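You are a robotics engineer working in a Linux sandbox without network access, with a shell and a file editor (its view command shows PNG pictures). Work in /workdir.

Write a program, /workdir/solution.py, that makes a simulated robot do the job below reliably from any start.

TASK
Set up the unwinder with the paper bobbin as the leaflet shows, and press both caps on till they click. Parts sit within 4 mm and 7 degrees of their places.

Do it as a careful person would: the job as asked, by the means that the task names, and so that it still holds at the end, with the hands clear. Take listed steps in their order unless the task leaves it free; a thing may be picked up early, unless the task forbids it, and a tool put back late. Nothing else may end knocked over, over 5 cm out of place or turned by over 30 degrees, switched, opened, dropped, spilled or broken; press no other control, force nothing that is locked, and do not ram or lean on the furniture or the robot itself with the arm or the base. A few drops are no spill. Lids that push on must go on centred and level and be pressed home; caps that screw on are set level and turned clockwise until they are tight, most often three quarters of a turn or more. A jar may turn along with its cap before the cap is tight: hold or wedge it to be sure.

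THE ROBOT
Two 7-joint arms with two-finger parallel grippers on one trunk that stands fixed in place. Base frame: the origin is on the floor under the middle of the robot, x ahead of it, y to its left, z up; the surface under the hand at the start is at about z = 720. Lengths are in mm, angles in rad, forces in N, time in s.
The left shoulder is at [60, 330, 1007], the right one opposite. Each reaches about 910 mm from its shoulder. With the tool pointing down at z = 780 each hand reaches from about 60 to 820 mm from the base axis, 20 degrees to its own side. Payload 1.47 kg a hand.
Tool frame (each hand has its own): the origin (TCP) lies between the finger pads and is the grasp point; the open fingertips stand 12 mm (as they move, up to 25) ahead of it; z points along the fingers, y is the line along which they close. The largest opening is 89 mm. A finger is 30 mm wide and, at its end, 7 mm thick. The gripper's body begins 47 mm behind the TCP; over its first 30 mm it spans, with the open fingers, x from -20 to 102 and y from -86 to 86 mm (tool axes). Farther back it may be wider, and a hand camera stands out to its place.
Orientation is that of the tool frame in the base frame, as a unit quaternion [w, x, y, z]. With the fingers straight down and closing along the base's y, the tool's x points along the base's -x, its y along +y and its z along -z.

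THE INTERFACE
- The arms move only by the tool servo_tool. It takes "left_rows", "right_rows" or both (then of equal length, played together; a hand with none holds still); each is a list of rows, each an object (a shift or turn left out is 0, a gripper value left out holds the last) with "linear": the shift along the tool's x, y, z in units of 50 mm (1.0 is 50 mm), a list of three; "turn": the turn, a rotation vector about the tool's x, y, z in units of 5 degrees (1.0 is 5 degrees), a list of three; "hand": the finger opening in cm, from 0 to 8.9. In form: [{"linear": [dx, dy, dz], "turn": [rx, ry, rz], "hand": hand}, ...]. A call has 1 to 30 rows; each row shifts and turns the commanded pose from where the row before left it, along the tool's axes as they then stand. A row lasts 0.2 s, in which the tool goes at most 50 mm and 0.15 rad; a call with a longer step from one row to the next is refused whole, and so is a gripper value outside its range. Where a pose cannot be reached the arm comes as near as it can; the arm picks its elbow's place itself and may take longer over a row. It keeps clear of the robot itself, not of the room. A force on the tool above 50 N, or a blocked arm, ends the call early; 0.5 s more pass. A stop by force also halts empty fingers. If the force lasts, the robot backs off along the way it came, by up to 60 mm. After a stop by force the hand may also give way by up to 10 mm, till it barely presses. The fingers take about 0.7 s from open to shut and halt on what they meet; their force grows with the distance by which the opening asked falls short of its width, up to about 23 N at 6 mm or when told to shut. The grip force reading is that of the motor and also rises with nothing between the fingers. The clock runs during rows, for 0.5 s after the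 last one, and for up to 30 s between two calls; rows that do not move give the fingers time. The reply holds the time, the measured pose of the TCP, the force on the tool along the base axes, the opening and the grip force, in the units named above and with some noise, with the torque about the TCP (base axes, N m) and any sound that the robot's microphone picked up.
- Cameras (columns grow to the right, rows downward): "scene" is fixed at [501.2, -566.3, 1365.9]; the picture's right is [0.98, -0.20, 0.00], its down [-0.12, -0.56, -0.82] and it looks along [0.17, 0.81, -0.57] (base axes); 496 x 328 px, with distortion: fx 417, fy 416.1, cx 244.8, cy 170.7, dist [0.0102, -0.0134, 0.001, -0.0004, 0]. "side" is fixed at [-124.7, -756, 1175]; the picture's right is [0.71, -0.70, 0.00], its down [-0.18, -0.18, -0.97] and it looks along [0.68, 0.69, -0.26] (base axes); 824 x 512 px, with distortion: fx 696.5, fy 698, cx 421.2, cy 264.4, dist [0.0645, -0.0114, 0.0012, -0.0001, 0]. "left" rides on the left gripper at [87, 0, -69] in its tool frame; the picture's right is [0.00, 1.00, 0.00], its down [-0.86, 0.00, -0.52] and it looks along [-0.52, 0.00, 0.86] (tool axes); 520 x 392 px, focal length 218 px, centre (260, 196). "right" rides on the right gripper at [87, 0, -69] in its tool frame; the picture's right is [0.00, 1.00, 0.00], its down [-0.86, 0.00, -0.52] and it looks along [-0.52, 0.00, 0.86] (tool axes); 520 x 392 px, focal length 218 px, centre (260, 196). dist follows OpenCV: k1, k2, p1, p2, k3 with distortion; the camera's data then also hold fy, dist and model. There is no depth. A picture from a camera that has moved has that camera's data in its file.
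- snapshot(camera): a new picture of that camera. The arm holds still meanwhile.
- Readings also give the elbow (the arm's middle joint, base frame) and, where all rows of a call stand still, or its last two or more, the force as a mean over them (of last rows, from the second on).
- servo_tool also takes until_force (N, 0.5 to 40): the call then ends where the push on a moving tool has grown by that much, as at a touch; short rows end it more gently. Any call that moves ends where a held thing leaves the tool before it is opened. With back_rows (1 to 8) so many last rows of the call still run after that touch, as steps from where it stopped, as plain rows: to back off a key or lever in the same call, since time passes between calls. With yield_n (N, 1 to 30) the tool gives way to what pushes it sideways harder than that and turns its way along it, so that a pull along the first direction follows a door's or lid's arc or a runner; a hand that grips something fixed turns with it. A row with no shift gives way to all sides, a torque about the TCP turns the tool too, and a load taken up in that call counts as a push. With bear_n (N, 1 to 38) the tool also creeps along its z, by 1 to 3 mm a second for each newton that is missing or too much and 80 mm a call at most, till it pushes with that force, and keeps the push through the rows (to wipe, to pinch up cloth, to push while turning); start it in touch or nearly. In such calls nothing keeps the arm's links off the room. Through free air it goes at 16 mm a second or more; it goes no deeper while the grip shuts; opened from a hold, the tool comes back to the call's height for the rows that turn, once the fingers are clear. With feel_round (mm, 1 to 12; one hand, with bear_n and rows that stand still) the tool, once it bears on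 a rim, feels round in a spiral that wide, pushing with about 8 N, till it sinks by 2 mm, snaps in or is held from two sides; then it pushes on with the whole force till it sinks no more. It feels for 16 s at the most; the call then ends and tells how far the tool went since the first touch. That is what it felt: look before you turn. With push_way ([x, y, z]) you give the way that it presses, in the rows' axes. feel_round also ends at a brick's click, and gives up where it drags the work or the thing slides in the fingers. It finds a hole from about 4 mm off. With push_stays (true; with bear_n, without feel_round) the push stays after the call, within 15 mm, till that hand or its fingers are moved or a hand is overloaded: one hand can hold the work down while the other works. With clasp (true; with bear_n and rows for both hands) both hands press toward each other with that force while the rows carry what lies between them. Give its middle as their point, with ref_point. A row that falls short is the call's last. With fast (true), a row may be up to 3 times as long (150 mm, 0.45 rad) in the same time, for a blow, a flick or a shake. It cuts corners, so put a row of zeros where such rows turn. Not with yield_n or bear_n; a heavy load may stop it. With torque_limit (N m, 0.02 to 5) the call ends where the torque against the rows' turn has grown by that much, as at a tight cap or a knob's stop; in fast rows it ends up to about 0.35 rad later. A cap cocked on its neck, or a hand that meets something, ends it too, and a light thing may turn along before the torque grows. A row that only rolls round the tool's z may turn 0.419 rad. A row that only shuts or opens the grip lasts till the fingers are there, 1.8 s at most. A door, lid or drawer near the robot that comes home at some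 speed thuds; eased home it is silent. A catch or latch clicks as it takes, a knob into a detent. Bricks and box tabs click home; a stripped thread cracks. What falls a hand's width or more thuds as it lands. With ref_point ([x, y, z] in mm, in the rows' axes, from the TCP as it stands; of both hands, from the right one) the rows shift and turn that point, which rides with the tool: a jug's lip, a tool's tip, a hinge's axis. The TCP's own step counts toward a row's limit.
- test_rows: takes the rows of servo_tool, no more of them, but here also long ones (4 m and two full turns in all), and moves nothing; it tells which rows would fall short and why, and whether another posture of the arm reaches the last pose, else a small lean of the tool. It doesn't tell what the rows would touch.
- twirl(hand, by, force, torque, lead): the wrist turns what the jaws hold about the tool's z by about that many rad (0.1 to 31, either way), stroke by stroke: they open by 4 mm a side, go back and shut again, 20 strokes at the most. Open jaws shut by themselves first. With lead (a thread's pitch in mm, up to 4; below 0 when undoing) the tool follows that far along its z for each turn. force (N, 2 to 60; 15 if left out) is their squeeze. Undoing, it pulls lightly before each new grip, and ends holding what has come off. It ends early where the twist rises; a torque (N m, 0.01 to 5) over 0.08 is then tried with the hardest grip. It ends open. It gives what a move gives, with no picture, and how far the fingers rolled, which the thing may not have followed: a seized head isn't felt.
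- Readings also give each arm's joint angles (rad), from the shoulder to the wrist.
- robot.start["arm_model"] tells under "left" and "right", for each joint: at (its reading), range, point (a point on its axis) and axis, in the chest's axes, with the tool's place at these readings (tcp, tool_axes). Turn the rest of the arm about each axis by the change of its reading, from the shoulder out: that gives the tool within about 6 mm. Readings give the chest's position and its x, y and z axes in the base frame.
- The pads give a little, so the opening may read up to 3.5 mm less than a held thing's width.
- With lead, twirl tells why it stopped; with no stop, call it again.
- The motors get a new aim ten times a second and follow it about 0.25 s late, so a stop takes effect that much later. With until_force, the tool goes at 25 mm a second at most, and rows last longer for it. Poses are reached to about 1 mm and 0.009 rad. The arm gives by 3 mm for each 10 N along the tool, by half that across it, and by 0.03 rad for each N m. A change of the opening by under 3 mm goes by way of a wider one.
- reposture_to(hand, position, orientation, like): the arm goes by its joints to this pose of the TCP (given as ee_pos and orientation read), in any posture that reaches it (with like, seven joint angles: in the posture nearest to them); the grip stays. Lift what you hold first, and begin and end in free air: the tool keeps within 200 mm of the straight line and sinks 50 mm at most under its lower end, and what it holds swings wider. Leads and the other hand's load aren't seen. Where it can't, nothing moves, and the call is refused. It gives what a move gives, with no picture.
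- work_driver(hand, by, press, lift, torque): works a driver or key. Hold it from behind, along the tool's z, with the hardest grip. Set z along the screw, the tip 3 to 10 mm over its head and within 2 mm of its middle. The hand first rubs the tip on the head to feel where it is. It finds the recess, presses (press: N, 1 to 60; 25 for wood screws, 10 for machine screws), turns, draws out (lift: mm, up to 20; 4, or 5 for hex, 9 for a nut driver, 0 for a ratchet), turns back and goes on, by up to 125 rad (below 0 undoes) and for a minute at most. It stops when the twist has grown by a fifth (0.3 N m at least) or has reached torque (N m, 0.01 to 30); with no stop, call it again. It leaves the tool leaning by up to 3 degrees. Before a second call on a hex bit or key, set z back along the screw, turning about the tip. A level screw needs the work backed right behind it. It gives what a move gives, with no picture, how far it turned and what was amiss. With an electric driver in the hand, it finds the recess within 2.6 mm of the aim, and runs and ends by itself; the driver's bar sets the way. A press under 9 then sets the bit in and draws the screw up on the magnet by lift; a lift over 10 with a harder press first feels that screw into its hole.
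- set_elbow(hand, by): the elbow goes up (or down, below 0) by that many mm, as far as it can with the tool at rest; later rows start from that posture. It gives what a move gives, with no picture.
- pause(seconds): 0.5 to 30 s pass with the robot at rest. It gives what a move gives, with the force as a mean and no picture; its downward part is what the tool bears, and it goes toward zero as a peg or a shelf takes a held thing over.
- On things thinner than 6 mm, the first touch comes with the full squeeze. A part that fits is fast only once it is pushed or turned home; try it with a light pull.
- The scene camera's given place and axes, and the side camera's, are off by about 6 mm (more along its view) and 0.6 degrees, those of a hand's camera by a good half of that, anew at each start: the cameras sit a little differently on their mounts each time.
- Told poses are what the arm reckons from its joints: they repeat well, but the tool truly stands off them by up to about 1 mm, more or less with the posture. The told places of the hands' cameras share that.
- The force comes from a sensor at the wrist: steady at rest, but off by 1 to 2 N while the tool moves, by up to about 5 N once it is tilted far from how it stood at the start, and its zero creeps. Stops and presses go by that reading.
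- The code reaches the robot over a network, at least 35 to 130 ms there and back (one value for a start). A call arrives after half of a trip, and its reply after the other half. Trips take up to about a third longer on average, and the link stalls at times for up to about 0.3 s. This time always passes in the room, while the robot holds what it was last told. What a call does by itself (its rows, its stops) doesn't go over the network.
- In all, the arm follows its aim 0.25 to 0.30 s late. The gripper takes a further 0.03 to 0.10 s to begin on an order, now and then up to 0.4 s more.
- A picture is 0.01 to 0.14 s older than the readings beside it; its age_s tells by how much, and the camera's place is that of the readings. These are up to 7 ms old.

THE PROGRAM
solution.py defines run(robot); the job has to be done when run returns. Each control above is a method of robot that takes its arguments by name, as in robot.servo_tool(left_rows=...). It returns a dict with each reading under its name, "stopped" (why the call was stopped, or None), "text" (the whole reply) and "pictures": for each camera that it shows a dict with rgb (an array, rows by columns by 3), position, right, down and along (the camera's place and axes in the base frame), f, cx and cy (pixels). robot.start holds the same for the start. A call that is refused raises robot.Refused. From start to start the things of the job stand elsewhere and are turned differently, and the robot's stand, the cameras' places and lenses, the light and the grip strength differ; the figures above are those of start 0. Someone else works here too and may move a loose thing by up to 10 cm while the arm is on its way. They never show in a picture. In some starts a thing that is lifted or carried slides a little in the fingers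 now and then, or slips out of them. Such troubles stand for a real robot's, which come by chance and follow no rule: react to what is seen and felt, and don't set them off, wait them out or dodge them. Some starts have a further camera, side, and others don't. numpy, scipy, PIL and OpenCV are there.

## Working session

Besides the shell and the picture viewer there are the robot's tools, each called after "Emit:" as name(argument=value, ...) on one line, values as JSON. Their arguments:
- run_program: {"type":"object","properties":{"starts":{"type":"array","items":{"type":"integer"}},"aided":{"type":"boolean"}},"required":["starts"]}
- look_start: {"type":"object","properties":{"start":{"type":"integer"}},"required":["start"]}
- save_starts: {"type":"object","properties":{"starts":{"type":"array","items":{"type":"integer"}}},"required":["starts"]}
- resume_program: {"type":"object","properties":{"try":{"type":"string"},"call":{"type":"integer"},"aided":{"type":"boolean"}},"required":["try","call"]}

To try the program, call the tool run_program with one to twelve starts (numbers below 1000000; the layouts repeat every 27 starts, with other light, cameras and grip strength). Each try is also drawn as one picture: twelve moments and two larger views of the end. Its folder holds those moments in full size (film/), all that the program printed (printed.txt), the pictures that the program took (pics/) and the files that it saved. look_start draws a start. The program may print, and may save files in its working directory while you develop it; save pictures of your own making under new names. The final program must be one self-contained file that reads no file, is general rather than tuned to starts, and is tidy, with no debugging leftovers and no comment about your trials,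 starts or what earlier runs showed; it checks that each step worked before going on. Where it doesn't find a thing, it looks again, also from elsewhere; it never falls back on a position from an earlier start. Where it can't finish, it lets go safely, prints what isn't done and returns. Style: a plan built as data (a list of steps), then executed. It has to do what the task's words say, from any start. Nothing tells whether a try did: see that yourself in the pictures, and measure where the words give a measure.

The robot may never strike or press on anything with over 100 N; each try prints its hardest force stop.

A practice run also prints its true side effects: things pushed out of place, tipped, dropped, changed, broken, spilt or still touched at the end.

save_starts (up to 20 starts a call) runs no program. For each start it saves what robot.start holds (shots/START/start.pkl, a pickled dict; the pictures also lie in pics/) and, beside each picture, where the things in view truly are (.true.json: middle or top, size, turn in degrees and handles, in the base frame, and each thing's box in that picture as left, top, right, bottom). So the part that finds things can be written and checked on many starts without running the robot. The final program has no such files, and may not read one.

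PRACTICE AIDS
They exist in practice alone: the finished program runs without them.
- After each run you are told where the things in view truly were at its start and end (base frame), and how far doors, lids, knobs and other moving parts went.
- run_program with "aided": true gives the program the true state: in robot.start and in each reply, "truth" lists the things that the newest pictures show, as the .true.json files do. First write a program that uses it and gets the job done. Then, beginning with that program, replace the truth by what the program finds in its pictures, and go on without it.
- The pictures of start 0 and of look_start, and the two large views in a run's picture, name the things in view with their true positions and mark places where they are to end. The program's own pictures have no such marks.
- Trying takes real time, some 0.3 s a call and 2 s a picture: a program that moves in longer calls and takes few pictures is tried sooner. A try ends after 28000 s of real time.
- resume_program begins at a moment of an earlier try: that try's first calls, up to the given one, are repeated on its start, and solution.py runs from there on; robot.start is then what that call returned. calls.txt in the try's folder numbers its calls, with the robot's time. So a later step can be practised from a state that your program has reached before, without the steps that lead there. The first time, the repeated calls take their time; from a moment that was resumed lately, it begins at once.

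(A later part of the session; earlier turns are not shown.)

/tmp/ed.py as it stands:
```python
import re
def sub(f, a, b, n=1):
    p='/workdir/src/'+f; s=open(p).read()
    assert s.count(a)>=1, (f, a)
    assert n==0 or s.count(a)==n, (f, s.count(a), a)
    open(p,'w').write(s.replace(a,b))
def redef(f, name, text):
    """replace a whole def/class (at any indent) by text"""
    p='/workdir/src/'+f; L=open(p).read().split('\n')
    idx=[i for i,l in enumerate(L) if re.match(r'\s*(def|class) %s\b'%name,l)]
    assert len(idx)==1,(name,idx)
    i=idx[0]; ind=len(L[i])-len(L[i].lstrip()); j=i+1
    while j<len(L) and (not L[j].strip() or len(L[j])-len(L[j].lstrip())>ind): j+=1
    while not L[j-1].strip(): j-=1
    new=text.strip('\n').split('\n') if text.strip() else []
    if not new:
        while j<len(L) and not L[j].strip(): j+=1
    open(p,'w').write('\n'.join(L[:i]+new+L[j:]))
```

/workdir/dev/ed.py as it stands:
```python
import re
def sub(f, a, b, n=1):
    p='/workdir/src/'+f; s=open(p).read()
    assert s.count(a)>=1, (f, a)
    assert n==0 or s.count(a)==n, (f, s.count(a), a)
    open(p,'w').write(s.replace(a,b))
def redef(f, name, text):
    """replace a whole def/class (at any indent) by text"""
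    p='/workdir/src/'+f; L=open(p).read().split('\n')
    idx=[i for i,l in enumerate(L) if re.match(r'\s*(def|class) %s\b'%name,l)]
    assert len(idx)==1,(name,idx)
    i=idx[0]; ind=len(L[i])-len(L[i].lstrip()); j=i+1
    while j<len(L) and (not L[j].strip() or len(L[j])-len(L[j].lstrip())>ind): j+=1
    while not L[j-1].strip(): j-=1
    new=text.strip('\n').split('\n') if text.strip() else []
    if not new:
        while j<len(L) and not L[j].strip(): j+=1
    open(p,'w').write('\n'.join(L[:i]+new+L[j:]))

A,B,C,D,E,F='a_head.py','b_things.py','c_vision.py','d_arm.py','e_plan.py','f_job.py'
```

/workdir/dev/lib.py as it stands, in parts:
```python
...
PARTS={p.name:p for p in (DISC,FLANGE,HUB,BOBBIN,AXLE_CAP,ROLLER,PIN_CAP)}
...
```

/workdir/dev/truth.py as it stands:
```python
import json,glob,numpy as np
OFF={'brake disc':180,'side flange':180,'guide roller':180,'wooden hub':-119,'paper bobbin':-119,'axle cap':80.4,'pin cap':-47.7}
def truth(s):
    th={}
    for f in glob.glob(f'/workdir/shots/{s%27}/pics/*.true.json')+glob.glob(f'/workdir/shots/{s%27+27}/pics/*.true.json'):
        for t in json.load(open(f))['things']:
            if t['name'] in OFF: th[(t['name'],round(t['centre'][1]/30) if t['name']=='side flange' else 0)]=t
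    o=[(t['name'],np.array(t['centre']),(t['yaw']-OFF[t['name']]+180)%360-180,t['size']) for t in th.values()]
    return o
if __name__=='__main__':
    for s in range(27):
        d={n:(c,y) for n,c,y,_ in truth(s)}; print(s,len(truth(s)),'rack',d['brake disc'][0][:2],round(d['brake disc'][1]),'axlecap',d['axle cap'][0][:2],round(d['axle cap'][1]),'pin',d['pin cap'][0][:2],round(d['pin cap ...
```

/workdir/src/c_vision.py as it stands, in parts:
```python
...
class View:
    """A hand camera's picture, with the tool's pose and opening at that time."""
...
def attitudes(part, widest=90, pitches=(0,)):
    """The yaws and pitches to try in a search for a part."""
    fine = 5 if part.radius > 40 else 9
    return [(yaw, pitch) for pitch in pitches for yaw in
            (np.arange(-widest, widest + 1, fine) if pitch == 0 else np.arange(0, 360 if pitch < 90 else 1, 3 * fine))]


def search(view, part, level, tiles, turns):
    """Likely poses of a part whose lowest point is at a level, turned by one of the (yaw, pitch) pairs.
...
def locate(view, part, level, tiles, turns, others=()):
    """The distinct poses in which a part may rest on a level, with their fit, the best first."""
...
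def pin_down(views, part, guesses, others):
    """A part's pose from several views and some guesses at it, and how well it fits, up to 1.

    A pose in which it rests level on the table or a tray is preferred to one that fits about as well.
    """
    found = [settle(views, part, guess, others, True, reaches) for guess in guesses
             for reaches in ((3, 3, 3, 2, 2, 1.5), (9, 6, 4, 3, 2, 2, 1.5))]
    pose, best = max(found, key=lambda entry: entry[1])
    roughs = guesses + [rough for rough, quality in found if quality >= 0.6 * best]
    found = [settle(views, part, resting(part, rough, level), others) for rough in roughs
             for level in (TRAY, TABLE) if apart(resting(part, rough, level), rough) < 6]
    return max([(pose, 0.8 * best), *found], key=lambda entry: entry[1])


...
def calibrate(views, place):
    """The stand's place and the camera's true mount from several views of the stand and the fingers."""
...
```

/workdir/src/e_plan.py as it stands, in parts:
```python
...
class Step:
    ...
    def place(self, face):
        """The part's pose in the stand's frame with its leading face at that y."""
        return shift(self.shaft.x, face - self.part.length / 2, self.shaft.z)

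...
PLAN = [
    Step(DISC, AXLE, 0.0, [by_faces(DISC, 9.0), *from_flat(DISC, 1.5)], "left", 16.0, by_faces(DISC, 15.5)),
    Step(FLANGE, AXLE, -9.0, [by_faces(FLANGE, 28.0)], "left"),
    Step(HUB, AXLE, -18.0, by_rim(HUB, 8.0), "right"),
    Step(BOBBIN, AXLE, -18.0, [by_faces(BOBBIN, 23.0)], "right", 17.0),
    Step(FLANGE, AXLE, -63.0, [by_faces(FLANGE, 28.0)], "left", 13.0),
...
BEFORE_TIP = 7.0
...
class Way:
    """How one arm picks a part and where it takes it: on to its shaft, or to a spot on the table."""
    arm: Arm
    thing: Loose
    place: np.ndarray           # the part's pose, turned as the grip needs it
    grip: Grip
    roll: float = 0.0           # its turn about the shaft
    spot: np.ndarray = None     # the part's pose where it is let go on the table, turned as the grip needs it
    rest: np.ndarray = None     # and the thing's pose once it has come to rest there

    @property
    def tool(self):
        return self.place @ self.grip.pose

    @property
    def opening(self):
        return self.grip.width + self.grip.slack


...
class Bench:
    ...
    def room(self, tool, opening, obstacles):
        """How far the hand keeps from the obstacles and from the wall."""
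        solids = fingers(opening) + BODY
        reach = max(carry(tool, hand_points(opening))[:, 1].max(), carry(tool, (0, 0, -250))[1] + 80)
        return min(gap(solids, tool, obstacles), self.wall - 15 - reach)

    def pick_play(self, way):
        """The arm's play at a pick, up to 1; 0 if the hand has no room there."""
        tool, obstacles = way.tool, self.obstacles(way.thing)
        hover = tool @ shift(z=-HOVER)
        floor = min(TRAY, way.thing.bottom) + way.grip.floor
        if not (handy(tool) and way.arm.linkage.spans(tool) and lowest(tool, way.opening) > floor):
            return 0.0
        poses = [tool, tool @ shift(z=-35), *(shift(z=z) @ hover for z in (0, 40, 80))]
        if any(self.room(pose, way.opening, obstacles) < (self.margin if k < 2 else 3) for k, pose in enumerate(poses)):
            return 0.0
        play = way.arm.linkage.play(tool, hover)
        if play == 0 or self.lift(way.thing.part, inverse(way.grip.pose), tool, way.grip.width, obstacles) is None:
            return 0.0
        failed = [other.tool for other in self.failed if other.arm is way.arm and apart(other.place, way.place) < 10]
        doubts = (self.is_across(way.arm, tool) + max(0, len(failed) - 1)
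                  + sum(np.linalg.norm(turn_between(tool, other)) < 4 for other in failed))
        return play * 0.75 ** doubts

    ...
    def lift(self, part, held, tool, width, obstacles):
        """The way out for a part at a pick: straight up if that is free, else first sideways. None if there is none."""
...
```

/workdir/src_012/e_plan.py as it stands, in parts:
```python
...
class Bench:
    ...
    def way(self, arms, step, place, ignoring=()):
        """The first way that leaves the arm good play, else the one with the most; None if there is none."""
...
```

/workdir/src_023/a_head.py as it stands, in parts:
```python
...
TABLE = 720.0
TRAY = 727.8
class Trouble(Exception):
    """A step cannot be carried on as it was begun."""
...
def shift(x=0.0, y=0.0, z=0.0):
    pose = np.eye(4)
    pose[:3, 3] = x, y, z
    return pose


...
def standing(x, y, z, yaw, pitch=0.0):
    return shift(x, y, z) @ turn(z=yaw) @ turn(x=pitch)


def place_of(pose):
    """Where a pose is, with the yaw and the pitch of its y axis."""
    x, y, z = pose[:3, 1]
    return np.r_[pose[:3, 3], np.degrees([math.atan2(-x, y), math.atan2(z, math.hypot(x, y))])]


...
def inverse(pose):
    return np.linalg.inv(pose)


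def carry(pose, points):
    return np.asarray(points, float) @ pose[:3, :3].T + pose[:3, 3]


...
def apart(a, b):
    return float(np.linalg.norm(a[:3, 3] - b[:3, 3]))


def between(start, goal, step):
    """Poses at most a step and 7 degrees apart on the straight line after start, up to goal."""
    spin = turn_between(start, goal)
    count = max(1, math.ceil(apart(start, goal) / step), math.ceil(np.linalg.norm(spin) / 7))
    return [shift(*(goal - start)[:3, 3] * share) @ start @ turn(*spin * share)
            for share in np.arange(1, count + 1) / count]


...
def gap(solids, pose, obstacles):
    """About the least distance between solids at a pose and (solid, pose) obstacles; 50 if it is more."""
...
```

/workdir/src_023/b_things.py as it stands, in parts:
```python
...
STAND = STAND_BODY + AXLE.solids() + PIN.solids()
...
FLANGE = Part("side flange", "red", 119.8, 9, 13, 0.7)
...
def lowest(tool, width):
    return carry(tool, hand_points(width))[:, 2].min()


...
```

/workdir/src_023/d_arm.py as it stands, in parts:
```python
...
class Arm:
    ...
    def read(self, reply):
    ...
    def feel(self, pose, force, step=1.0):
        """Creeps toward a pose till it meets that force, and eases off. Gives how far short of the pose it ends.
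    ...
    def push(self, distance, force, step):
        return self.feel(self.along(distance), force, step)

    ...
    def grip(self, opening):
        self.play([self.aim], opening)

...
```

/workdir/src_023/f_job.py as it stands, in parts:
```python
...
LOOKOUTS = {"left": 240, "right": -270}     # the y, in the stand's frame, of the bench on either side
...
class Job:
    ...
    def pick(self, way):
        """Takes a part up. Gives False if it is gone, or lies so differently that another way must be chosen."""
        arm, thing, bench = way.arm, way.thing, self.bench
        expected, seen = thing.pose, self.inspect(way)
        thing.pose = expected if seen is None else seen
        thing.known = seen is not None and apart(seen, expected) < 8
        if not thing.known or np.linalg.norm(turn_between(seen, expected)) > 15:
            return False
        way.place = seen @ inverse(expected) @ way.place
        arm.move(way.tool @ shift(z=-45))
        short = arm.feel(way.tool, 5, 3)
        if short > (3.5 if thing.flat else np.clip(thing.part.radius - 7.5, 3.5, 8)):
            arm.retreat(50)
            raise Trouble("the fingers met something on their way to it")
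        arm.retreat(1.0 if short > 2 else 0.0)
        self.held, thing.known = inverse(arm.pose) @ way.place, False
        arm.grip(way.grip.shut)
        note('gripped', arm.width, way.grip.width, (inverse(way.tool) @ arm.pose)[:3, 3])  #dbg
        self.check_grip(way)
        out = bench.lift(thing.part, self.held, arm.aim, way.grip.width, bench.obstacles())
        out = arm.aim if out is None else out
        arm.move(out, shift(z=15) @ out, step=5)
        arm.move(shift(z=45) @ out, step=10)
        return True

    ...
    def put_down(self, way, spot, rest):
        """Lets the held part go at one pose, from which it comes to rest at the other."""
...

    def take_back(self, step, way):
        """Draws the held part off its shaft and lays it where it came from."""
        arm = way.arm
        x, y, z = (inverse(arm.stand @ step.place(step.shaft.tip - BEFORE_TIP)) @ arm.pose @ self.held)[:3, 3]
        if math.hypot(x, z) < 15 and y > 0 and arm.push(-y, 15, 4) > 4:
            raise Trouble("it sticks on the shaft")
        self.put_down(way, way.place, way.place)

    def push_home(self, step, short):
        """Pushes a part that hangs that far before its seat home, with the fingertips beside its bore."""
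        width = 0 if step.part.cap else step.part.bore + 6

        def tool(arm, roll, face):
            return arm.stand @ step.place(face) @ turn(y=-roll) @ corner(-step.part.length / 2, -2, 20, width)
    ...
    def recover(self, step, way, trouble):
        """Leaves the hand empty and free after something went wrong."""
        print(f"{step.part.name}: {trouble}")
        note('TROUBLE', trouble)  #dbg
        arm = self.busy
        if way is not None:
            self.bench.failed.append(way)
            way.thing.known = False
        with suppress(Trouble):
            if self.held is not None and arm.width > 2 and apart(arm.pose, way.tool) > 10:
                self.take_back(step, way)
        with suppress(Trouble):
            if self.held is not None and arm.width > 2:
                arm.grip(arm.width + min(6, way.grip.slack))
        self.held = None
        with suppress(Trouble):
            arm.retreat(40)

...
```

```bash
cd /workdir && sed -n 361,445p runs/024_start125/log.txt | sed 's/array//g' | cut -c1-200 | tail -42; echo; sed -n 280,360p runs/024_start128/log.txt | sed 's/array//g' | cut -c1-200 | tail -50
```

```text
 572.3    . l [568.1 -16.5 980.1] F [-0.7  0.2 -0.7] w 88.9 j [ 1.   0.3 -0.1  1.9 -1.3  1.   1.3]  
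 574.9    . l [ 400.   406.4 1060.2] F [ 0.2  0.4 -0.4] w 88.9 j [-0.2 -0.7 -0.1  2.4  0.   1.1 -0.2]  
 576.1    . l [ 400.4  406.2 1060.3] F [ 0.3  0.5 -0.2] w 88.9 j [-0.2 -0.7 -0.1  2.4  0.   1.1 -0.2]  
 579.0    . r [594.6 -18.5 979.7] F [-0.4  1.8  0.1] w 88.4 j [ 0.2  0.4  0.1  2.1 -1.  -0.7  0.2]  
 581.0    . r [594.  -18.2 805.8] F [-0.1  1.3 -0.1] w 42.5 j [ 0.2  0.9  0.   2.1 -0.7 -1.  -0.3]  
 581.0    view 70
 583.1    . r [636.7  -3.  790.7] F [-0.3  1.3  0. ] w 42.5 j [ 0.   1.   0.2  1.6 -1.5 -0.6  0.7]  
 583.1    view 71
 583.1 hover axle cap right [ 48.7 -25.5  62.4] 25 [668.4  58.1 729.  -23.4 -90. ] [ 0.2  0.8 -0. ] [-0. -0.  0.] 0.66 true [ 1.1 -0.  -0.6] (0, 0, 0)
 583.1 hollow [0.062, 0.076]
 584.8    . r [646.4  16.3 775.8] F [-0.2  1.3  0.1] w 42.5 j [ 0.1  1.   0.2  1.5 -1.5 -0.6  0.7]  
 588.6    . r [662.7  48.7 750.3] F [-0.3  1.   0. ] w 42.5 j [ 0.1  1.2  0.2  1.3 -1.6 -0.5  0.8]  
 589.8    . r [662.6  48.7 750.4] F [-0.3  1.2  0. ] w 42.5 j [ 0.1  1.2  0.2  1.3 -1.6 -0.5  0.8]  
 591.0    . r [662.6  48.7 750.4] F [-0.4  1.3  0.3] w 29.3 j [ 0.1  1.2  0.2  1.3 -1.6 -0.5  0.8]  
 591.0 gripped 29.3 30.0 [ 0.1 -0.8 -0.1]
 593.9    . r [649.6  22.3 771.4] F [-0.2  1.3 -0.1] w 29.3 j [ 0.1  1.1  0.2  1.5 -1.5 -0.6  0.7]  
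 595.5    . r [649.7  22.4 801.2] F [-0.1  1.5 -0.1] w 29.3 j [ 0.1  1.   0.2  1.5 -1.6 -0.6  0.8]  
 595.5    view 72
 595.5 in hand [0.6 0.  0.5] [-0.   0.   0.4] 0.75 true [ 0.6 -0.2  0.1]
 595.5 route 61.87 32.08
 600.9    . r [679.4  31.4 869.7] F [ 0.   1.5 -0.1] w 29.3 j [ 0.6  1.1 -0.6  1.  -1.6 -0.9  3.1]  
 600.9 not arrived [-21.5  -3.1  18.2] [-5.4  2.8 58.9]
 603.5    . r [657.1  13.7 874.5] F [-0.3  1.7 -0.3] w 29.3 j [ 0.5  1.  -0.6  1.2 -1.6 -1.   1.9]  
 603.5 TROUBLE the right arm did not get where it was sent
 603.5 route 53.81 172.83
 607.6    . r [662.7  48.8 775.7] F [-0.2  1.6  0.1] w 29.3 j [ 0.5  1.2 -0.4  1.3 -1.2 -0.9  1. ]  
 607.6    view 73
 607.6 in hand [0.7 0.  0. ] [-0.   0.   0.2] 0.71 true [ 0.5 -0.7  0.5]
 610.0    . r [664.   48.6 761.2] F [-0.7  1.6  0.1] w 29.3 j [ 0.5  1.2 -0.4  1.3 -1.2 -0.9  1. ]  
 612.7    . r [663.8  48.6 750.7] F [-0.2  1.4  0.7] w 29.3 j [ 0.5  1.2 -0.4  1.2 -1.2 -0.9  1. ] FELT e row's line, as far along as the tool got 
 612.7 down [0.5 0.2 0.3] [-0.2  1.4  0.7]
 613.7    . r [664.2  47.7 750.4] F [-0.4  1.1  0.2] w 35.2 j [ 0.5  1.2 -0.4  1.2 -1.2 -0.9  1. ]  
 615.3    . r [664.2  47.8 762.4] F [-0.4  1.5  0. ] w 35.2 j [ 0.5  1.2 -0.4  1.3 -1.2 -0.9  1. ]  
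 617.5    . r [640.9   4.2 797.1] F [-0.6  1.8  0.1] w 35.2 j [ 0.5  1.  -0.5  1.5 -1.2 -1.   0.9]  
 619.5    . r [625.3 -24.3 819.2] F [-0.6  1.7  0.5] w 35.2 j [ 0.5  0.9 -0.5  1.7 -1.2 -1.   0.8]  
 621.7    . r [626.4 -24.3 980.2] F [-0.4  1.3 -0.1] w 35.2 j [ 0.6  0.7 -0.6  1.5 -1.6 -1.   1.3]  
 625.0    . r [ 400.  -330.2 1059.9] F [ 0.5  0.6 -0.1] w 35.2 j [ 0.  -0.7 -0.   2.5  0.   1.1 -0. ]  
 626.6    . r [ 400.  -330.1 1059.9] F [ 0.1  0.7 -0.1] w 88.4 j [ 0.  -0.7  0.   2.5  0.   1.1 -0. ]  
 629.3    . l [630.3  58.9 980.4] F [-0.2  0.7 -0.4] w 88.9 j [ 0.6  0.2 -0.1  1.9 -0.4  0.6  0.8]  
 631.7    . l [630.6  58.3 889.2] F [-0.2  0.6 -0.3] w 88.9 j [ 0.6  0.4 -0.2  2.  -0.5  0.4  0.9]  
 631.7    view 74
 633.4    . l [630.5  57.9 980.7] F [-0.2  0.4 -0.1] w 88.9 j [ 0.6  0.2 -0.1  1.9 -0.4  0.6  0.8]  

 397.9    . l [796.8 221.1 979.7] F [0.1 0.7 0.5] w 88.4 j [-0.2  0.6  0.3  1.5  0.6  0.6 -0.2]  
 399.7    . l [796.4 220.8 866.7] F [0.4 0.5 0.6] w 88.4 j [-0.2  0.8  0.4  1.5  0.7  0.4 -0.5]  
 399.7    view 49
 401.6    . l [796.6 221.1 980. ] F [0.1 0.5 0.4] w 88.4 j [-0.2  0.6  0.3  1.5  0.6  0.6 -0.2]  
 404.4    . l [710.3  23.  980.5] F [0.5 0.6 0.2] w 88.4 j [ 0.9  0.6 -0.4  1.6 -1.2  0.7  1.1]  
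 405.9    . l [710.1  21.8 888. ] F [0.7 0.6 0.4] w 88.4 j [ 0.9  0.7 -0.4  1.6 -1.3  0.7  1.3]  
 405.9    view 50
 407.6    . l [710.3  22.4 980.5] F [0.3 0.1 0.5] w 88.4 j [ 0.9  0.6 -0.4  1.6 -1.2  0.7  1.1]  
 410.8    . l [796.5 260.5 979.7] F [0.4 0.5 0.4] w 88.4 j [-0.4  0.7  0.4  1.4  1.   0.7 -0.5]  
 412.8    . l [796.6 260.5 827.4] F [0.6 0.5 0.5] w 88.4 j [-0.4  0.9  0.5  1.4  1.1  0.6 -0.8]  
 412.8    view 51
 412.8 examine axle cap 4 [839.  131.  729.   67.3 -90. ] 0.56 true [ 1.3 -0.  -1.8] 0 [0.14, 0.07, 0.05, 0.02]
 422.8    . l [796.4 260.6 980. ] F [0.4 0.5 0.5] w 88.4 j [-0.4  0.7  0.4  1.4  1.   0.7 -0.5]  
 425.1    . l [600.9 175.2 979.7] F [0.5 0.6 0.5] w 88.4 j [ 0.3  0.   0.   2.2 -0.3  0.5  0.5]  
 426.2    . l [600.8 175.4 977.4] F [0.4 0.5 0.5] w 88.4 j [ 0.3  0.   0.   2.2 -0.3  0.5  0.5]  
 426.2    view 52
 426.2 spots -30 14 1
 429.1    . l [774.9  81.3 979.8] F [0.5 0.6 0.5] w 88.4 j [ 0.9  0.9 -0.5  1.2 -1.   0.9  1.8]  
 431.0    . l [774.6  82.1 833.1] F [1.  0.6 0.4] w 42.5 j [ 0.9  1.1 -0.5  1.2 -1.   0.8  2. ]  
 431.0    view 53
 432.7    . l [774.4  81.7 773.6] F [0.7 0.8 0.5] w 42.5 j [ 0.8  1.2 -0.5  1.1 -1.   0.8  2.1]  
 432.7    view 54
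 432.7 hover axle cap left [ 40.6 -53.3  37.3] 0.0 [838.9 131.7 726.8 -53.1 -76.1] [-0.1  0.7 -2.2] [-9.9 -0.8  9.8] 0.52 true [ 0.7 -2.1 -1.6] (0, 0, 0)
 432.7 hollow [0.159, 0.119]
 434.6    . l [792.1  83.5 769.7] F [-6.6  4.9 33.5] w 42.5 j [ 0.8  1.4 -0.6  1.  -1.   0.9  2.2]  
 434.6 not arrived [ 4.1 -8.4 22.9] [1.9 5.3 0.8]
 435.6    . l [792.2  84.  769.6] F [0.8 0.7 1.3] w 42.5 j [ 0.8  1.4 -0.6  1.  -1.   0.9  2.2]  
 435.6 TROUBLE the left arm did not get where it was sent
 437.7    . l [760.3  60.6 779.8] F [0.8 0.4 0.5] w 42.5 j [ 0.9  1.3 -0.6  1.1 -1.   0.9  2.2]  
 441.1    . l [760.6  60.  979.6] F [0.6 0.6 0.7] w 42.5 j [ 1.   0.9 -0.6  1.3 -1.   0.9  2. ]  
 443.8    . l [801.  131.9 979.9] F [0.3 1.  0.8] w 42.5 j [ 0.3  0.7 -0.1  1.2 -0.2  0.7  0.4]  
 445.3    . l [800.6 132.1 886.6] F [0.7 0.4 0.5] w 88.9 j [ 0.4  0.8 -0.1  1.3 -0.2  0.5  0.4]  
 445.3    view 55
 447.0    . l [800.9 131.5 979.8] F [0.7 0.5 0.5] w 88.9 j [ 0.3  0.7 -0.1  1.2 -0.2  0.7  0.4]  
 448.6    . l [800.8 223.  979.9] F [0.5 0.3 0.6] w 88.9 j [-0.2  0.6  0.3  1.4  0.6  0.6 -0.2]  
 450.4    . l [800.7 223.4 857.6] F [0.7 0.4 0.8] w 88.9 j [-0.2  0.8  0.4  1.5  0.7  0.4 -0.5]  
 450.4    view 56
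 452.2    . l [800.8 223.4 979.8] F [0.7 0.5 0.8] w 88.9 j [-0.2  0.6  0.3  1.4  0.6  0.6 -0.2]  
 455.2    . l [714.7  25.2 979.8] F [0.6 0.7 0.6] w 88.9 j [ 0.9  0.6 -0.4  1.5 -1.2  0.7  1.1]  
 456.8    . l [715.2  25.  878.5] F [0.7 0.3 0.4] w 88.9 j [ 0.9  0.8 -0.4  1.5 -1.3  0.7  1.4]  
 456.8    view 57
 458.4    . l [714.9  25.7 980.3] F [0.6 0.7 0.5] w 88.9 j [ 0.9  0.6 -0.4  1.5 -1.2  0.7  1.1]  
 461.7    . l [800.8 311.6 979.9] F [0.5 0.7 1. ] w 88.9 j [-0.4  0.7  0.4  1.4  1.   0.8 -0.5]  
 463.5    . l [800.3 311.9 852.1] F [0.4 0.5 0.5] w 88.9 j [-0.4  0.9  0.4  1.4  1.1  0.7 -0.7]  
 463.5    view 58
 463.5 examine axle cap 4 [838.6 130.9 729.  -20.3 -90. ] 0.55 true [-0.5 -0.   2.1] 0 [0.14, 0.07, 0.04, 0.02]
 463.5 GIVE UP the axle cap lies where no hand can take it
 473.7    . l [801.5 312.4 979.9] F [0.4 0.7 0.8] w 88.9 j [-0.4  0.7  0.4  1.4  1.   0.8 -0.5]  
 476.1    . l [ 399.4  455.1 1059.4] F [0.2 0.5 0.6] w 88.9 j [-0.3 -0.6 -0.1  2.4  0.1  1.1 -0.4]  
 477.3    . l [ 399.8  455.  1059.7] F [0.7 0.9 0.6] w 88.9 j [-0.3 -0.6 -0.1  2.4  0.1  1.1 -0.4]  
```

```bash
cd /workdir && W=230 dev/lg 024_start121 | sed -n '/DROP\|slipped/,$p' | head -60; echo; W=230 dev/lg 024_start122 | sed -n '/hover axle/,$p' | head -40
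```

```text
 184.9 DROP wooden hub 0 3
 186.2 TROUBLE dropped on purpose
 186.2 route 0.0 45.0
 192.2 seated wooden hub [0. 0. 0.] [0. 0. 0.] 0.0
 198.4 seated wooden hub [0.3 6.3 0.1] [-14.5   0.    1.5] 0.0
 204.2 seated wooden hub [ 0.  -0.1  0. ] [14.  0. -0.] 0.0
 211.2   cand wooden hub (([877.6, -30.1, 752.5,  71.8,  54.7]), 0.56)
 235.9 examine wooden hub 4 [ 886.7  -23.8  738.  -178.4   -0. ] 0.61 true [-0.3  0.2  0. ] 90 
 253.6 spots -30 20 8
 264.2 hover wooden hub right [ 20.4 -53.2  41.6] 0.0 [887.3 -24.1 738.   -0.   -0. ] [ 0.6 -0.2 -0. ] [ 0.  -0.  -1.6] 0.57 true [ 0.3 -0.1  0. ] (-18, 0, 30)
 273.2 gripped 0.0 45 [-0.2 -0.4  0.1]
 273.2 TROUBLE it is not between the fingers
 294.7 examine wooden hub 3 [901.2  -1.9 738.   -2.   -0. ] 0.62 true [ 0.8 -0.   0. ] 90 
 294.7 GIVE UP the wooden hub lies where no hand can take it

 443.9 hover axle cap right [ -0.   -0.  -87.6] 45 [ 649.1 -107.7  742.8    3.7    0. ] [ 0.3 -0.2 -0. ] [0.  0.  1.3] 0.64 true [ 0.8 -1.3 -0.8] (0, 0, 0)
 443.9 hollow [0.066, 0.019]
 452.8 gripped 29.2 30.0 [-0.1  0.1  0.1]
 456.4 in hand [ 0.   0.  -0.2] [-0.  0. -0.] 0.87 true [ 0.9 -1.3  0.1]
 456.4 route 0.0 0.0
 460.9    . r [694.4 146.9 835.8] F [ 0.2 -0.8 -0.3] w 0.0 stopped in row 16 (right hand): the held thing left the tool; the commanded pose is now the measured one 
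 462.2 TROUBLE it slipped out of the fingers
 464.3 seated axle cap [-0.  -0.2 -0. ] [ 0.  0. -0.] 0.0
 470.6 seated axle cap [ 0.   0.8 -0. ] [16.8 -0.   1.3] 0.02
 476.1 seated axle cap [-0.  -0.2 -0. ] [14.  0.  0.] 0.0
 481.4   cand axle cap (([890.3, 167. , 740.3, -94.1,  45.2]), 0.11) (([602.3, 223.9, 739. ,  91.3,   0. ]), 0.05)
 490.4   cand axle cap (([728.2, 285.5, 737.6,  27. ,  70. ]), 0.0)
 502.2   cand axle cap (([ 792.9, -391.4,  740.5,   17.5,   22.4]), 0.16) (([ 788. , -343.6,  739. ,   81.9,    0. ]), 0.15)
 527.7 examine axle cap 4 [ 773.6 -354.1  735.   -83.    -0. ] 0.12 true [-163.   197.9    0. ] 90 [-0.0, 0.0, 0.02, -0.0]
 541.4   cand axle cap (([928.1, 371.7, 739. ,  60.8,  -0. ]), 0.45) (([947.8, 404.3, 739. ,  81.8,   0. ]), 0.32) (([603.2, 305.2, 741.4,  81. ,  25. ]), 0.0)
 567.8 examine axle cap 3 [910.6 362.2 742.8 132.    0. ] 0.19 true [-420.2  325.7   -7.8] 90 [0.0, -0.0, -0.0]
 584.1 examine axle cap 2 [928.5 440.5 742.6 -82.3  26.1] 0.12 true [606.2 -57.2   4.5] 90 [0.0, -0.0]
 590.5   cand axle cap (([738.6, 133. , 741.4,  54. ,  25. ]), 0.0)
 596.4   cand axle cap (([ 910.5,  366.4,  741.2, -133.8,   50.7]), 0.18) (([903. , 513.3, 741.6,  10.8,  21.5]), 0.12)
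 625.6 examine axle cap 4 [904.1 366.9 735.  -92.   -0. ] 0.2 true [532.9  64.9   0. ] 90 [0.0, 0.0, 0.01, 0.0]
 637.3   cand axle cap (([719.1, 730.1, 741.7,  31.9,  25.6]), 0.1) (([587.3, 732.8, 741.8,  32.1,  27. ]), 0.09) (([628.3, 734.4, 741.7,  29.9,  25.9]), 0.09)
 637.3 GIVE UP the axle cap was not found
```

```bash
cd /workdir && cat > /tmp/e2.py <<'EOF'
exec(open('/workdir/dev/ed.py').read())
redef(E,'lift','''
    def way_out(self, way):
        """The shift, if any is needed, after which a picked part can be lifted straight up. None if there is none."""
        tool, held, obstacles = way.tool, inverse(way.grip.pose), self.obstacles(way.thing)
        solids = [way.thing.part.solid]
        least = min(2.0, gap(solids, way.place, obstacles) - 2)
        headings = (-tool[:3, 2] * (1, 1, 0.3), np.array([0, -1, 0.1]), np.array([-1, 0, 0.1]))
        for distance, heading in [(0, headings[0]), *product((30, 60, 90), headings)]:
            out = shift(*heading * distance / np.linalg.norm(heading))
            poses = between(tool, out @ tool, 15) + between(out @ tool, shift(z=120) @ out @ tool, 20)
            if all(gap(solids, pose @ held, obstacles) > least
                   and self.room(pose, way.grip.width, obstacles) > self.margin - 1 for pose in poses):
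                return out
        return None
''')
sub(E,'''        if play == 0 or self.lift(way.thing.part, inverse(way.grip.pose), tool, way.grip.width, obstacles) is None:
            return 0.0
''','''        way.out = self.way_out(way) if play > 0 else None
        if way.out is None:
            return 0.0
''')
sub(E,'''    roll: float = 0.0           # its turn about the shaft
''','''    out: np.ndarray = None      # the shift that takes it out from under whatever is above it
    roll: float = 0.0           # its turn about the shaft
''')
sub(F,'''        out = bench.lift(thing.part, self.held, arm.aim, way.grip.width, bench.obstacles())
        out = arm.aim if out is None else out
''','''        out = way.out @ arm.aim
''')
sub(F,'''        way.place = seen @ inverse(expected) @ way.place
''','''        way.place = seen @ inverse(expected) @ way.place
        if (lowest(way.tool, way.opening) < TABLE - 2.5
                or bench.room(way.tool, way.opening, bench.obstacles(thing)) < bench.margin - 3):
            return False
''')
redef(F,'take_back','''
    def take_back(self, step, way):
        """Draws the held part off its shaft and lays it where it came from."""
        arm = way.arm
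        if apart(arm.pose, way.tool) < 40:
            arm.feel(way.tool, 4, 3)
            return
        x, y, z = (inverse(arm.stand @ step.place(step.shaft.tip - BEFORE_TIP)) @ arm.pose @ self.held)[:3, 3]
        if math.hypot(x, z) < 15 and y > 0 and arm.push(-y, 15, 4) > 4:
            raise Trouble("it sticks on the shaft")
        spot = shift(*way.out[:2, 3]) @ way.place
        self.put_down(way, spot, spot)
''')
sub(F,'if self.held is not None and arm.width > 2 and apart(arm.pose, way.tool) > 10:','if self.held is not None and arm.width > 2:')
sub(C,'''    return max([(pose, 0.8 * best), *found], key=lambda entry: entry[1])
''','''    sunk = carry(pose, part.solid.points)[:, 2].min() < TABLE - 2.5
    return max([(pose, (0.4 if sunk else 0.8) * best), *found], key=lambda entry: entry[1])
''')
EOF
python3 /tmp/e2.py; grep -n '\.lift(' -r src dev/*.py; python3 - <<'EOF'
from PIL import Image
import glob
fs=['/workdir/shots/1013/pics/000_scene.png','/workdir/runs/024_start128/pics/000_scene.png','/workdir/shots/0/pics/000_right.png','/workdir/shots/1013/pics/000_right.png','/workdir/runs/024_start128/pics/000_right.png','/workdir/shots/0/pics/000_scene.png']
W=Image.new('RGB',(520*3,392*2))
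for k,f in enumerate(fs): W.paste(Image.open(f).convert('RGB'),(k%3*520,k//3*392))
W.save('/workdir/m1.png')
EOF
```

```text
(no output)
```

View /workdir/m1.png

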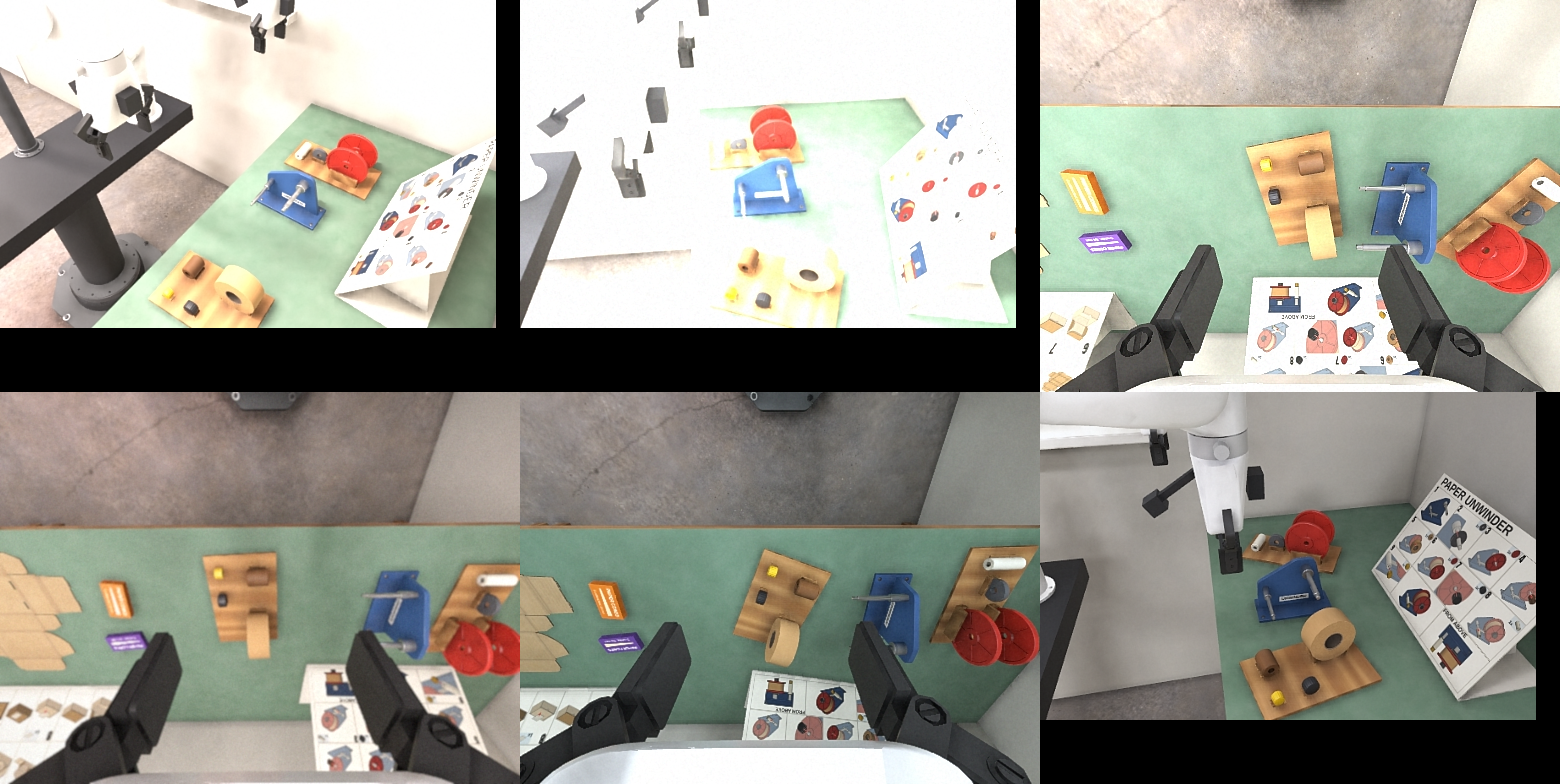

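```bash
cd /workdir && cat > dev/gain.py <<'EOF'
# gain.py level... : survey + hover fits with the hand camera pushed to that table brightness (log green)
exec(open('/workdir/dev/lib.py').read())
import re,os
from multiprocessing import Pool
def load(dirn,k,level,first):
    d=pickle.load(open(dirn+'/v%03d.pkl'%k,'rb')); p=dict(d['pic']); g=1.0
    if level: g=(math.exp(level)-6)/(math.exp(first[d['side']])-6)
    p['rgb']=np.clip(p['rgb'].astype(float)*g,0,255).round().astype(np.uint8)
    v=View(p,d['tool'],d['width'],d['mount'],None if d['tc'] is None else d['tc']+(0,0,math.log(g))); v.d=d; return v
def one(a):
    f,level=a; dirn=os.path.dirname(f); n=0; out=[]; hs=set(); first={}
    for k in (2,7):
        d=pickle.load(open(dirn+'/v%03d.pkl'%k,'rb')); first[d['side']]=View(d['pic'],d['tool'],d['width']).table_colour[2]
    H={}
    for l in open(f).read().split('\n'):
        m=re.search(r'view (\d+)',l)
        if m: n=int(m.group(1))
        m=re.search(r'hover (\w+ \w+) \w+ \[.*?\] \S+ \[(.*?)\].*\] ([\d.]+) true',l)
        if m and m.group(1) not in H and float(m.group(3))>0.2: H[m.group(1)]=(n,standing(*map(float,m.group(2).split())))
    sv={'right':load(dirn,10,level,first),'left':load(dirn,11,level,first)}
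    for side,ks in (('left',range(2,6)),('right',range(6,10))):
        st=sv[side].d['stand']; p,m,s=calibrate([load(dirn,k,level,first) for k in ks],place_of(st)[:4]+(6,-6,0,2))
        out.append(('stand',s,s,np.abs(p-place_of(st)[:4]).max(),0))
    for name,(n,pose) in H.items():
        part=PARTS[name]; vs=[load(dirn,k,level,first) for k in (n-1,n)]
        seen,q=pin_down(vs,part,[pose@shift(1,1,0)],[])
        side=next(s.side for s in PLAN if s.part is part); v=sv[side]; st=v.d['stand']
        tiles=[carry(st,(x,LOOKOUTS[side]+dy,0))[:2] for x in range(-175,245,40) for dy in range(-220,240,40)]
        fd=locate(v,part,TRAY,tiles,attitudes(part,45),[(s,st) for s in STAND])
        good=max([qq for p,qq in fd if apart(p,pose)<8]+[0]); bad=max([qq for p,qq in fd if apart(p,pose)>=(8 if part is not FLANGE else 90)]+[0])
        out.append((name,q,good,apart(seen,pose),bad))
    return out
fs=sorted(glob.glob('/workdir/runs/020*/log.txt'))[:8]
for level in map(float,sys.argv[1:]):
    with Pool(2) as P: R=sum(P.map(one,[(f,level) for f in fs],1),[])
    print('level',level)
    for name in ['stand',*PARTS]:
        A=np.array([r[1:] for r in R if r[0]==name]); print('  %-13s hover %s survey %s miss %.1f  wrong first %d, false %.2f'%(name,np.percentile(A[:,0],[0,50]),np.percentile(A[:,1],[0,25,50]),A[:,2].max(),(A[:,3]>A[:,1]).sum(),A[:,3].max()),flush=True)
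EOF
time python3 dev/gain.py 0 5.3 5.45 3.9
```

```text
level 0.0
  stand         hover [0.91 0.93] survey [0.91 0.92 0.93] miss 0.1  wrong first 0, false 0.00
  brake disc    hover [0.49 0.56] survey [0.48 0.66 0.69] miss 0.1  wrong first 0, false 0.18
  side flange   hover [0.44 0.58] survey [0.48 0.55 0.58] miss 0.1  wrong first 0, false 0.17
  wooden hub    hover [0.3  0.47] survey [0.   0.27 0.41] miss 0.0  wrong first 2, false 0.20
  paper bobbin  hover [0.34 0.57] survey [0.46 0.67 0.8 ] miss 0.2  wrong first 0, false 0.23
  axle cap      hover [0.58 0.71] survey [0.61 0.7  0.8 ] miss 0.1  wrong first 0, false 0.19
  guide roller  hover [0.81 0.85] survey [0.49 0.8  0.88] miss 0.1  wrong first 0, false 0.31
  pin cap       hover [0.57 0.66] survey [0.51 0.55 0.59] miss 0.1  wrong first 0, false 0.08
level 5.3
  stand         hover [0.92 0.94] survey [0.92 0.93 0.94] miss 0.1  wrong first 0, false 0.00
  brake disc    hover [0.51 0.59] survey [0.53 0.69 0.72] miss 0.1  wrong first 0, false 0.24
  side flange   hover [0.46 0.6 ] survey [0.52 0.57 0.59] miss 0.4  wrong first 0, false 0.18
  wooden hub    hover [0.36 0.54] survey [0.   0.21 0.51] miss 0.1  wrong first 2, false 0.38
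  paper bobbin  hover [0.17 0.63] survey [0.09 0.19 0.45] miss 1.2  wrong first 3, false 0.39
  axle cap      hover [0.58 0.65] survey [0.55 0.7  0.75] miss 0.5  wrong first 0, false 0.20
  guide roller  hover [0.83 0.86] survey [0.55 0.78 0.87] miss 0.2  wrong first 0, false 0.34
  pin cap       hover [0.61 0.69] survey [0.4  0.52 0.58] miss 0.4  wrong first 0, false 0.33
level 5.45
  stand         hover [0.89 0.94] survey [0.89 0.92 0.94] miss 0.2  wrong first 0, false 0.00
  brake disc    hover [0.53 0.6 ] survey [0.54 0.7  0.74] miss 0.1  wrong first 0, false 0.23
  side flange   hover [0.48 0.58] survey [0.48 0.59 0.6 ] miss 0.6  wrong first 0, false 0.20
  wooden hub    hover [0.32 0.54] survey [0.35 0.41 0.49] miss 0.1  wrong first 0, false 0.33
  paper bobbin  hover [0.04 0.22] survey [0.   0.   0.02] miss 1.5  wrong first 7, false 0.28
  axle cap      hover [0.47 0.67] survey [0.52 0.66 0.77] miss 0.5  wrong first 0, false 0.30
  guide roller  hover [0.84 0.87] survey [0.64 0.79 0.83] miss 0.2  wrong first 0, false 0.31
  pin cap       hover [0.47 0.59] survey [0.   0.5  0.63] miss 4.1  wrong first 1, false 0.35
level 3.9
  stand         hover [0.4  0.55] survey [0.4  0.51 0.55] miss 0.4  wrong first 0, false 0.00
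  brake disc    hover [0.16 0.2 ] survey [0.22 0.27 0.3 ] miss 0.6  wrong first 0, false 0.12
  side flange   hover [0.18 0.28] survey [0.27 0.33 0.37] miss 0.2  wrong first 0, false 0.06
  wooden hub    hover [0.05 0.11] survey [0.   0.06 0.16] miss 0.3  wrong first 2, false 0.06
  paper bobbin  hover [0.15 0.24] survey [0.08 0.36 0.43] miss 1.0  wrong first 0, false 0.15
  axle cap      hover [0.23 0.38] survey [0.42 0.48 0.59] miss 1.3  wrong first 0, false 0.15
  guide roller  hover [0.47 0.58] survey [0.32 0.53 0.61] miss 0.1  wrong first 0, false 0.21
  pin cap       hover [0.38 0.47] survey [0.32 0.35 0.41] miss 0.1  wrong first 0, false 0.06
real	2m0.077s
user	3m35.099s
sys	0m3.291s
```

```bash
cd /workdir && for d in runs/020* runs/024*; do echo -n "$d "; grep -m1 'cand wooden' $d/log.txt | sed 's/array//g' | cut -c1-140;  grep -m1 'hover wooden' $d/log.txt | sed 's/array//g' | cut -c1-170; done
```

```text
runs/020_start200   44.2   cand wooden hub (([623.9, -48.7, 745.8,   6.3]), 0.17) (([ 683.6, -134.7,  745.7,   10.2]), 0.16)
 245.0 hover wooden hub right [  0.    0.  -83.2] 45 [617.1 -63.6 745.7   7.   -0. ] [0.2 0.2 0. ] [-0.  -0.   0.2] 0.37 true [nan nan nan] (0, 0, 0)
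runs/020_start201   43.2   cand wooden hub (([ 632.4, -200.5,  745.8,  -41.9]), 0.21) (([ 686.4, -174.5,  745.8,   -8.8]), 0.1)
 164.7 hover wooden hub right [   0.    -0.  -131.9] 25 [ 618.3 -176.3  745.8   -7.5   -0. ] [-14.1  24.2   0. ] [-0.  -0.  34.4] 0.33 true [nan nan nan] (0, 0, 0)
runs/020_start202   46.9   cand wooden hub (([ 646. , -143.3,  745.8,  -12.5]), 0.67) (([ 624.5, -126.7,  745.8,  -12.3]), 0.1)
 187.0 hover wooden hub right [  -0.     0.  -102.5] 25 [ 646.1 -143.8  745.8  -12.3   -0. ] [ 0.1 -0.5  0. ] [-0.  -0.   0.2] 0.48 true [nan nan nan] (0, 0, 0)
runs/020_start203   44.8   cand wooden hub (([590.6, -29.9, 745.7,   2.3]), 0.39) (([597.7, -76.6, 745.8,  -0.1]), 0.15)
runs/020_start204   50.8   cand wooden hub (([ 589.1, -213.8,  745.7,   21.6]), 0.42) (([ 671.2, -261.9,  745.7,   23.3]), 0.08)
 180.2 hover wooden hub right [  0.    0.  -68.4] 25 [ 590.  -214.4  745.7   21.4   -0. ] [ 0.8 -0.5 -0. ] [-0.   0.  -0.1] 0.3 true [nan nan nan] (0, 0, 0)
runs/020_start205   45.6   cand wooden hub (([650.7, -79.6, 745.8, -19.2]), 0.41) (([ 675.6, -183.2,  745.7,  -21.6]), 0.16)
 163.4 hover wooden hub right [  -0.     0.  -109.2] 25 [650.4 -81.8 745.7 -18.8  -0. ] [-0.3 -2.2 -0. ] [-0.  -0.   0.4] 0.47 true [nan nan nan] (0, 0, 0)
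runs/020_start206   45.5   cand wooden hub (([ 594.1, -116.9,  745.8,   29.8]), 0.53) (([ 622. , -153.3,  745.7,   31.9]), 0.21)
 165.1 hover wooden hub right [ -0.   -0.  -60.2] 35 [ 594.3 -117.5  745.7   30.4   -0. ] [ 0.2 -0.5 -0.1] [-0.  -0.   0.6] 0.57 true [nan nan nan] (0, 0, 0)
runs/020_start207   45.3   cand wooden hub (([ 611.3, -189.6,  745.8,    4.9]), 0.5) (([ 676. , -259.7,  745.7,    4.4]), 0.16)
 169.5 hover wooden hub right [  0.    0.  -85.1] 25 [ 611.1 -190.1  745.7    5.3   -0. ] [-0.2 -0.6 -0. ] [-0.  -0.   0.5] 0.52 true [nan nan nan] (0, 0, 0)
runs/020_start208   47.2   cand wooden hub (([615.7,  58.9, 745.7, -25.1]), 0.38) (([630.5, -48.6, 745.8, -25. ]), 0.25)
 181.3 hover wooden hub right [   0.    -0.  -115.1] 45 [614.1  54.2 745.7 -24.7  -0. ] [-1.6 -4.6 -0. ] [-0.  -0.   0.4] 0.47 true [nan nan nan] (0, 0, 0)
runs/020_start209   46.1   cand wooden hub (([617.4,  44. , 745.8, -21.6]), 0.34) (([639. , -62.2, 745.8, -22.1]), 0.17)
 164.4 hover wooden hub right [  -0.     0.  -111.6] 45 [615.1  37.6 745.7 -21.4  -0. ] [-2.2 -6.5 -0. ] [-0.  -0.   0.3] 0.32 true [nan nan nan] (0, 0, 0)
runs/020_start210   44.4   cand wooden hub (([ 687.2, -113.1,  745.7,  -22.7]), 0.5) (([ 672.6, -206.9,  745.8,   67.6]), 0.15)
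 166.7 hover wooden hub right [  -0.     0.  -112.7] 25 [ 687.  -113.2  745.8  -21.6   -0. ] [-0.1 -0.1  0. ] [-0.  -0.   1.1] 0.31 true [nan nan nan] (0, 0, 0)
runs/020_start211   43.2   cand wooden hub (([664.3,  12.2, 745.8,   4.6]), 0.37) (([718.5, -76.1, 745.7,   3.7]), 0.1)
 244.2 hover wooden hub right [  5.    0.4 -85.4] 35 [663.9   4.9 744.3   3.5  -2.2] [-0.4 -7.3 -1.5] [-2.2  0.  -1. ] 0.31 true [nan nan nan] (0, 0, 0)
runs/024_start120   45.6   cand wooden hub (([ 619. , -175.7,  745.7,   -8.2]), 0.49) (([ 619.4, -220.7,  745.8,   -1.7]), 0.11)
 161.3 hover wooden hub right [  0.   -0.  -98.2] 25 [ 619.3 -176.6  745.7   -7.5   -0. ] [ 0.3 -0.8 -0. ] [-0.  -0.   0.6] 0.41 true [-0.4  0.5  0.3] (0, 0, 0)
runs/024_start121   44.5   cand wooden hub (([ 645.7, -143. ,  745.8,  -11.6]), 0.41) (([ 677.2, -231.7,  745.7,   28.7]), 0.05)
 168.9 hover wooden hub right [  -0.     0.  -101.6] 25 [ 645.8 -143.   745.7  -11.5   -0. ] [ 0.1 -0.  -0. ] [-0.  -0.   0.1] 0.33 true [0.2 0.1 0.3] (0, 0, 0)
runs/024_start122   46.1   cand wooden hub (([590.1, -30.3, 745.7,   3.1]), 0.49)
 270.0 hover wooden hub right [ 10.    0.5 -86.9] 45 [590.4 -30.7 745.7   3.6  -0. ] [ 0.3 -0.5 -0. ] [-0.  -0.   0.5] 0.41 true [0.7 0.7 0.3] (0, 0, 0)
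runs/024_start123   47.0   cand wooden hub (([ 589.9, -213. ,  745.7,   21.5]), 0.35) (([ 671.7, -260.9,  745.7,   24. ]), 0.09)
 248.7 hover wooden hub right [ -0.   -0.  -68.5] 25 [ 589.9 -213.7  745.7   20.6   -0. ] [ 0.  -0.7 -0. ] [-0.  0. -1.] 0.36 true [0.3 0.6 0.3] (0, 0, 0)
runs/024_start124   44.4   cand wooden hub (([650.3, -81.7, 745.7, -20.2]), 0.43) (([ 682. , -164.1,  745.8,  -16.1]), 0.12)
 164.9 hover wooden hub right [  -0.     0.  -110.2] 25 [650.5 -82.5 745.7 -19.4  -0. ] [ 0.1 -0.8 -0. ] [-0.  -0.   0.8] 0.5 true [-0.6  0.3  0.3] (0, 0, 0)
runs/024_start125   44.7   cand wooden hub (([ 600.8, -111.5,  745.7,   29.8]), 0.19) (([ 684.8, -156.1,  745.8,   32.4]), 0.13)
 329.7 hover wooden hub right [ -0.   -0.  -60.8] 35 [ 594.4 -116.8  745.8   30.1    0. ] [ 0.2 -0.2  0.1] [0.  0.  0.9] 0.38 true [-0.5 -0.   0.2] (0, 0, 0)
runs/024_start126   47.4   cand wooden hub (([ 612. , -188.5,  745.8,    5.5]), 0.57) (([ 677.8, -256.8,  745.8,   12.1]), 0.08)
 166.9 hover wooden hub right [  0.    0.  -84.5] 25 [ 611.1 -190.4  745.7    5.8   -0. ] [-0.9 -1.9 -0. ] [-0.  -0.   0.3] 0.42 true [-0.   0.4  0.3] (0, 0, 0)
runs/024_start127   45.9   cand wooden hub (([616.3,  58.9, 745.7, -26.7]), 0.35) (([631. , -49.3, 745.8, -25.4]), 0.21)
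 384.5 hover wooden hub right [   0.    -0.  -116.7] 45 [614.2  52.9 745.7 -24.1  -0. ] [-2.1 -6.1 -0. ] [-0.  -0.   2.5] 0.34 true [-0.7  0.9  0.3] (0, 0, 0)
runs/024_start128   43.0   cand wooden hub (([615.1,  38.4, 745.7, -21.6]), 0.43) (([727.6, -43. , 745.8,  31.3]), 0.13)
 165.8 hover wooden hub right [   0.    -0.  -111.6] 45 [615.8  38.7 745.7 -21.1  -0. ] [ 0.8  0.3 -0. ] [-0.  -0.   0.4] 0.47 true [0.1 0.3 0.3] (0, 0, 0)
runs/024_start129 
```

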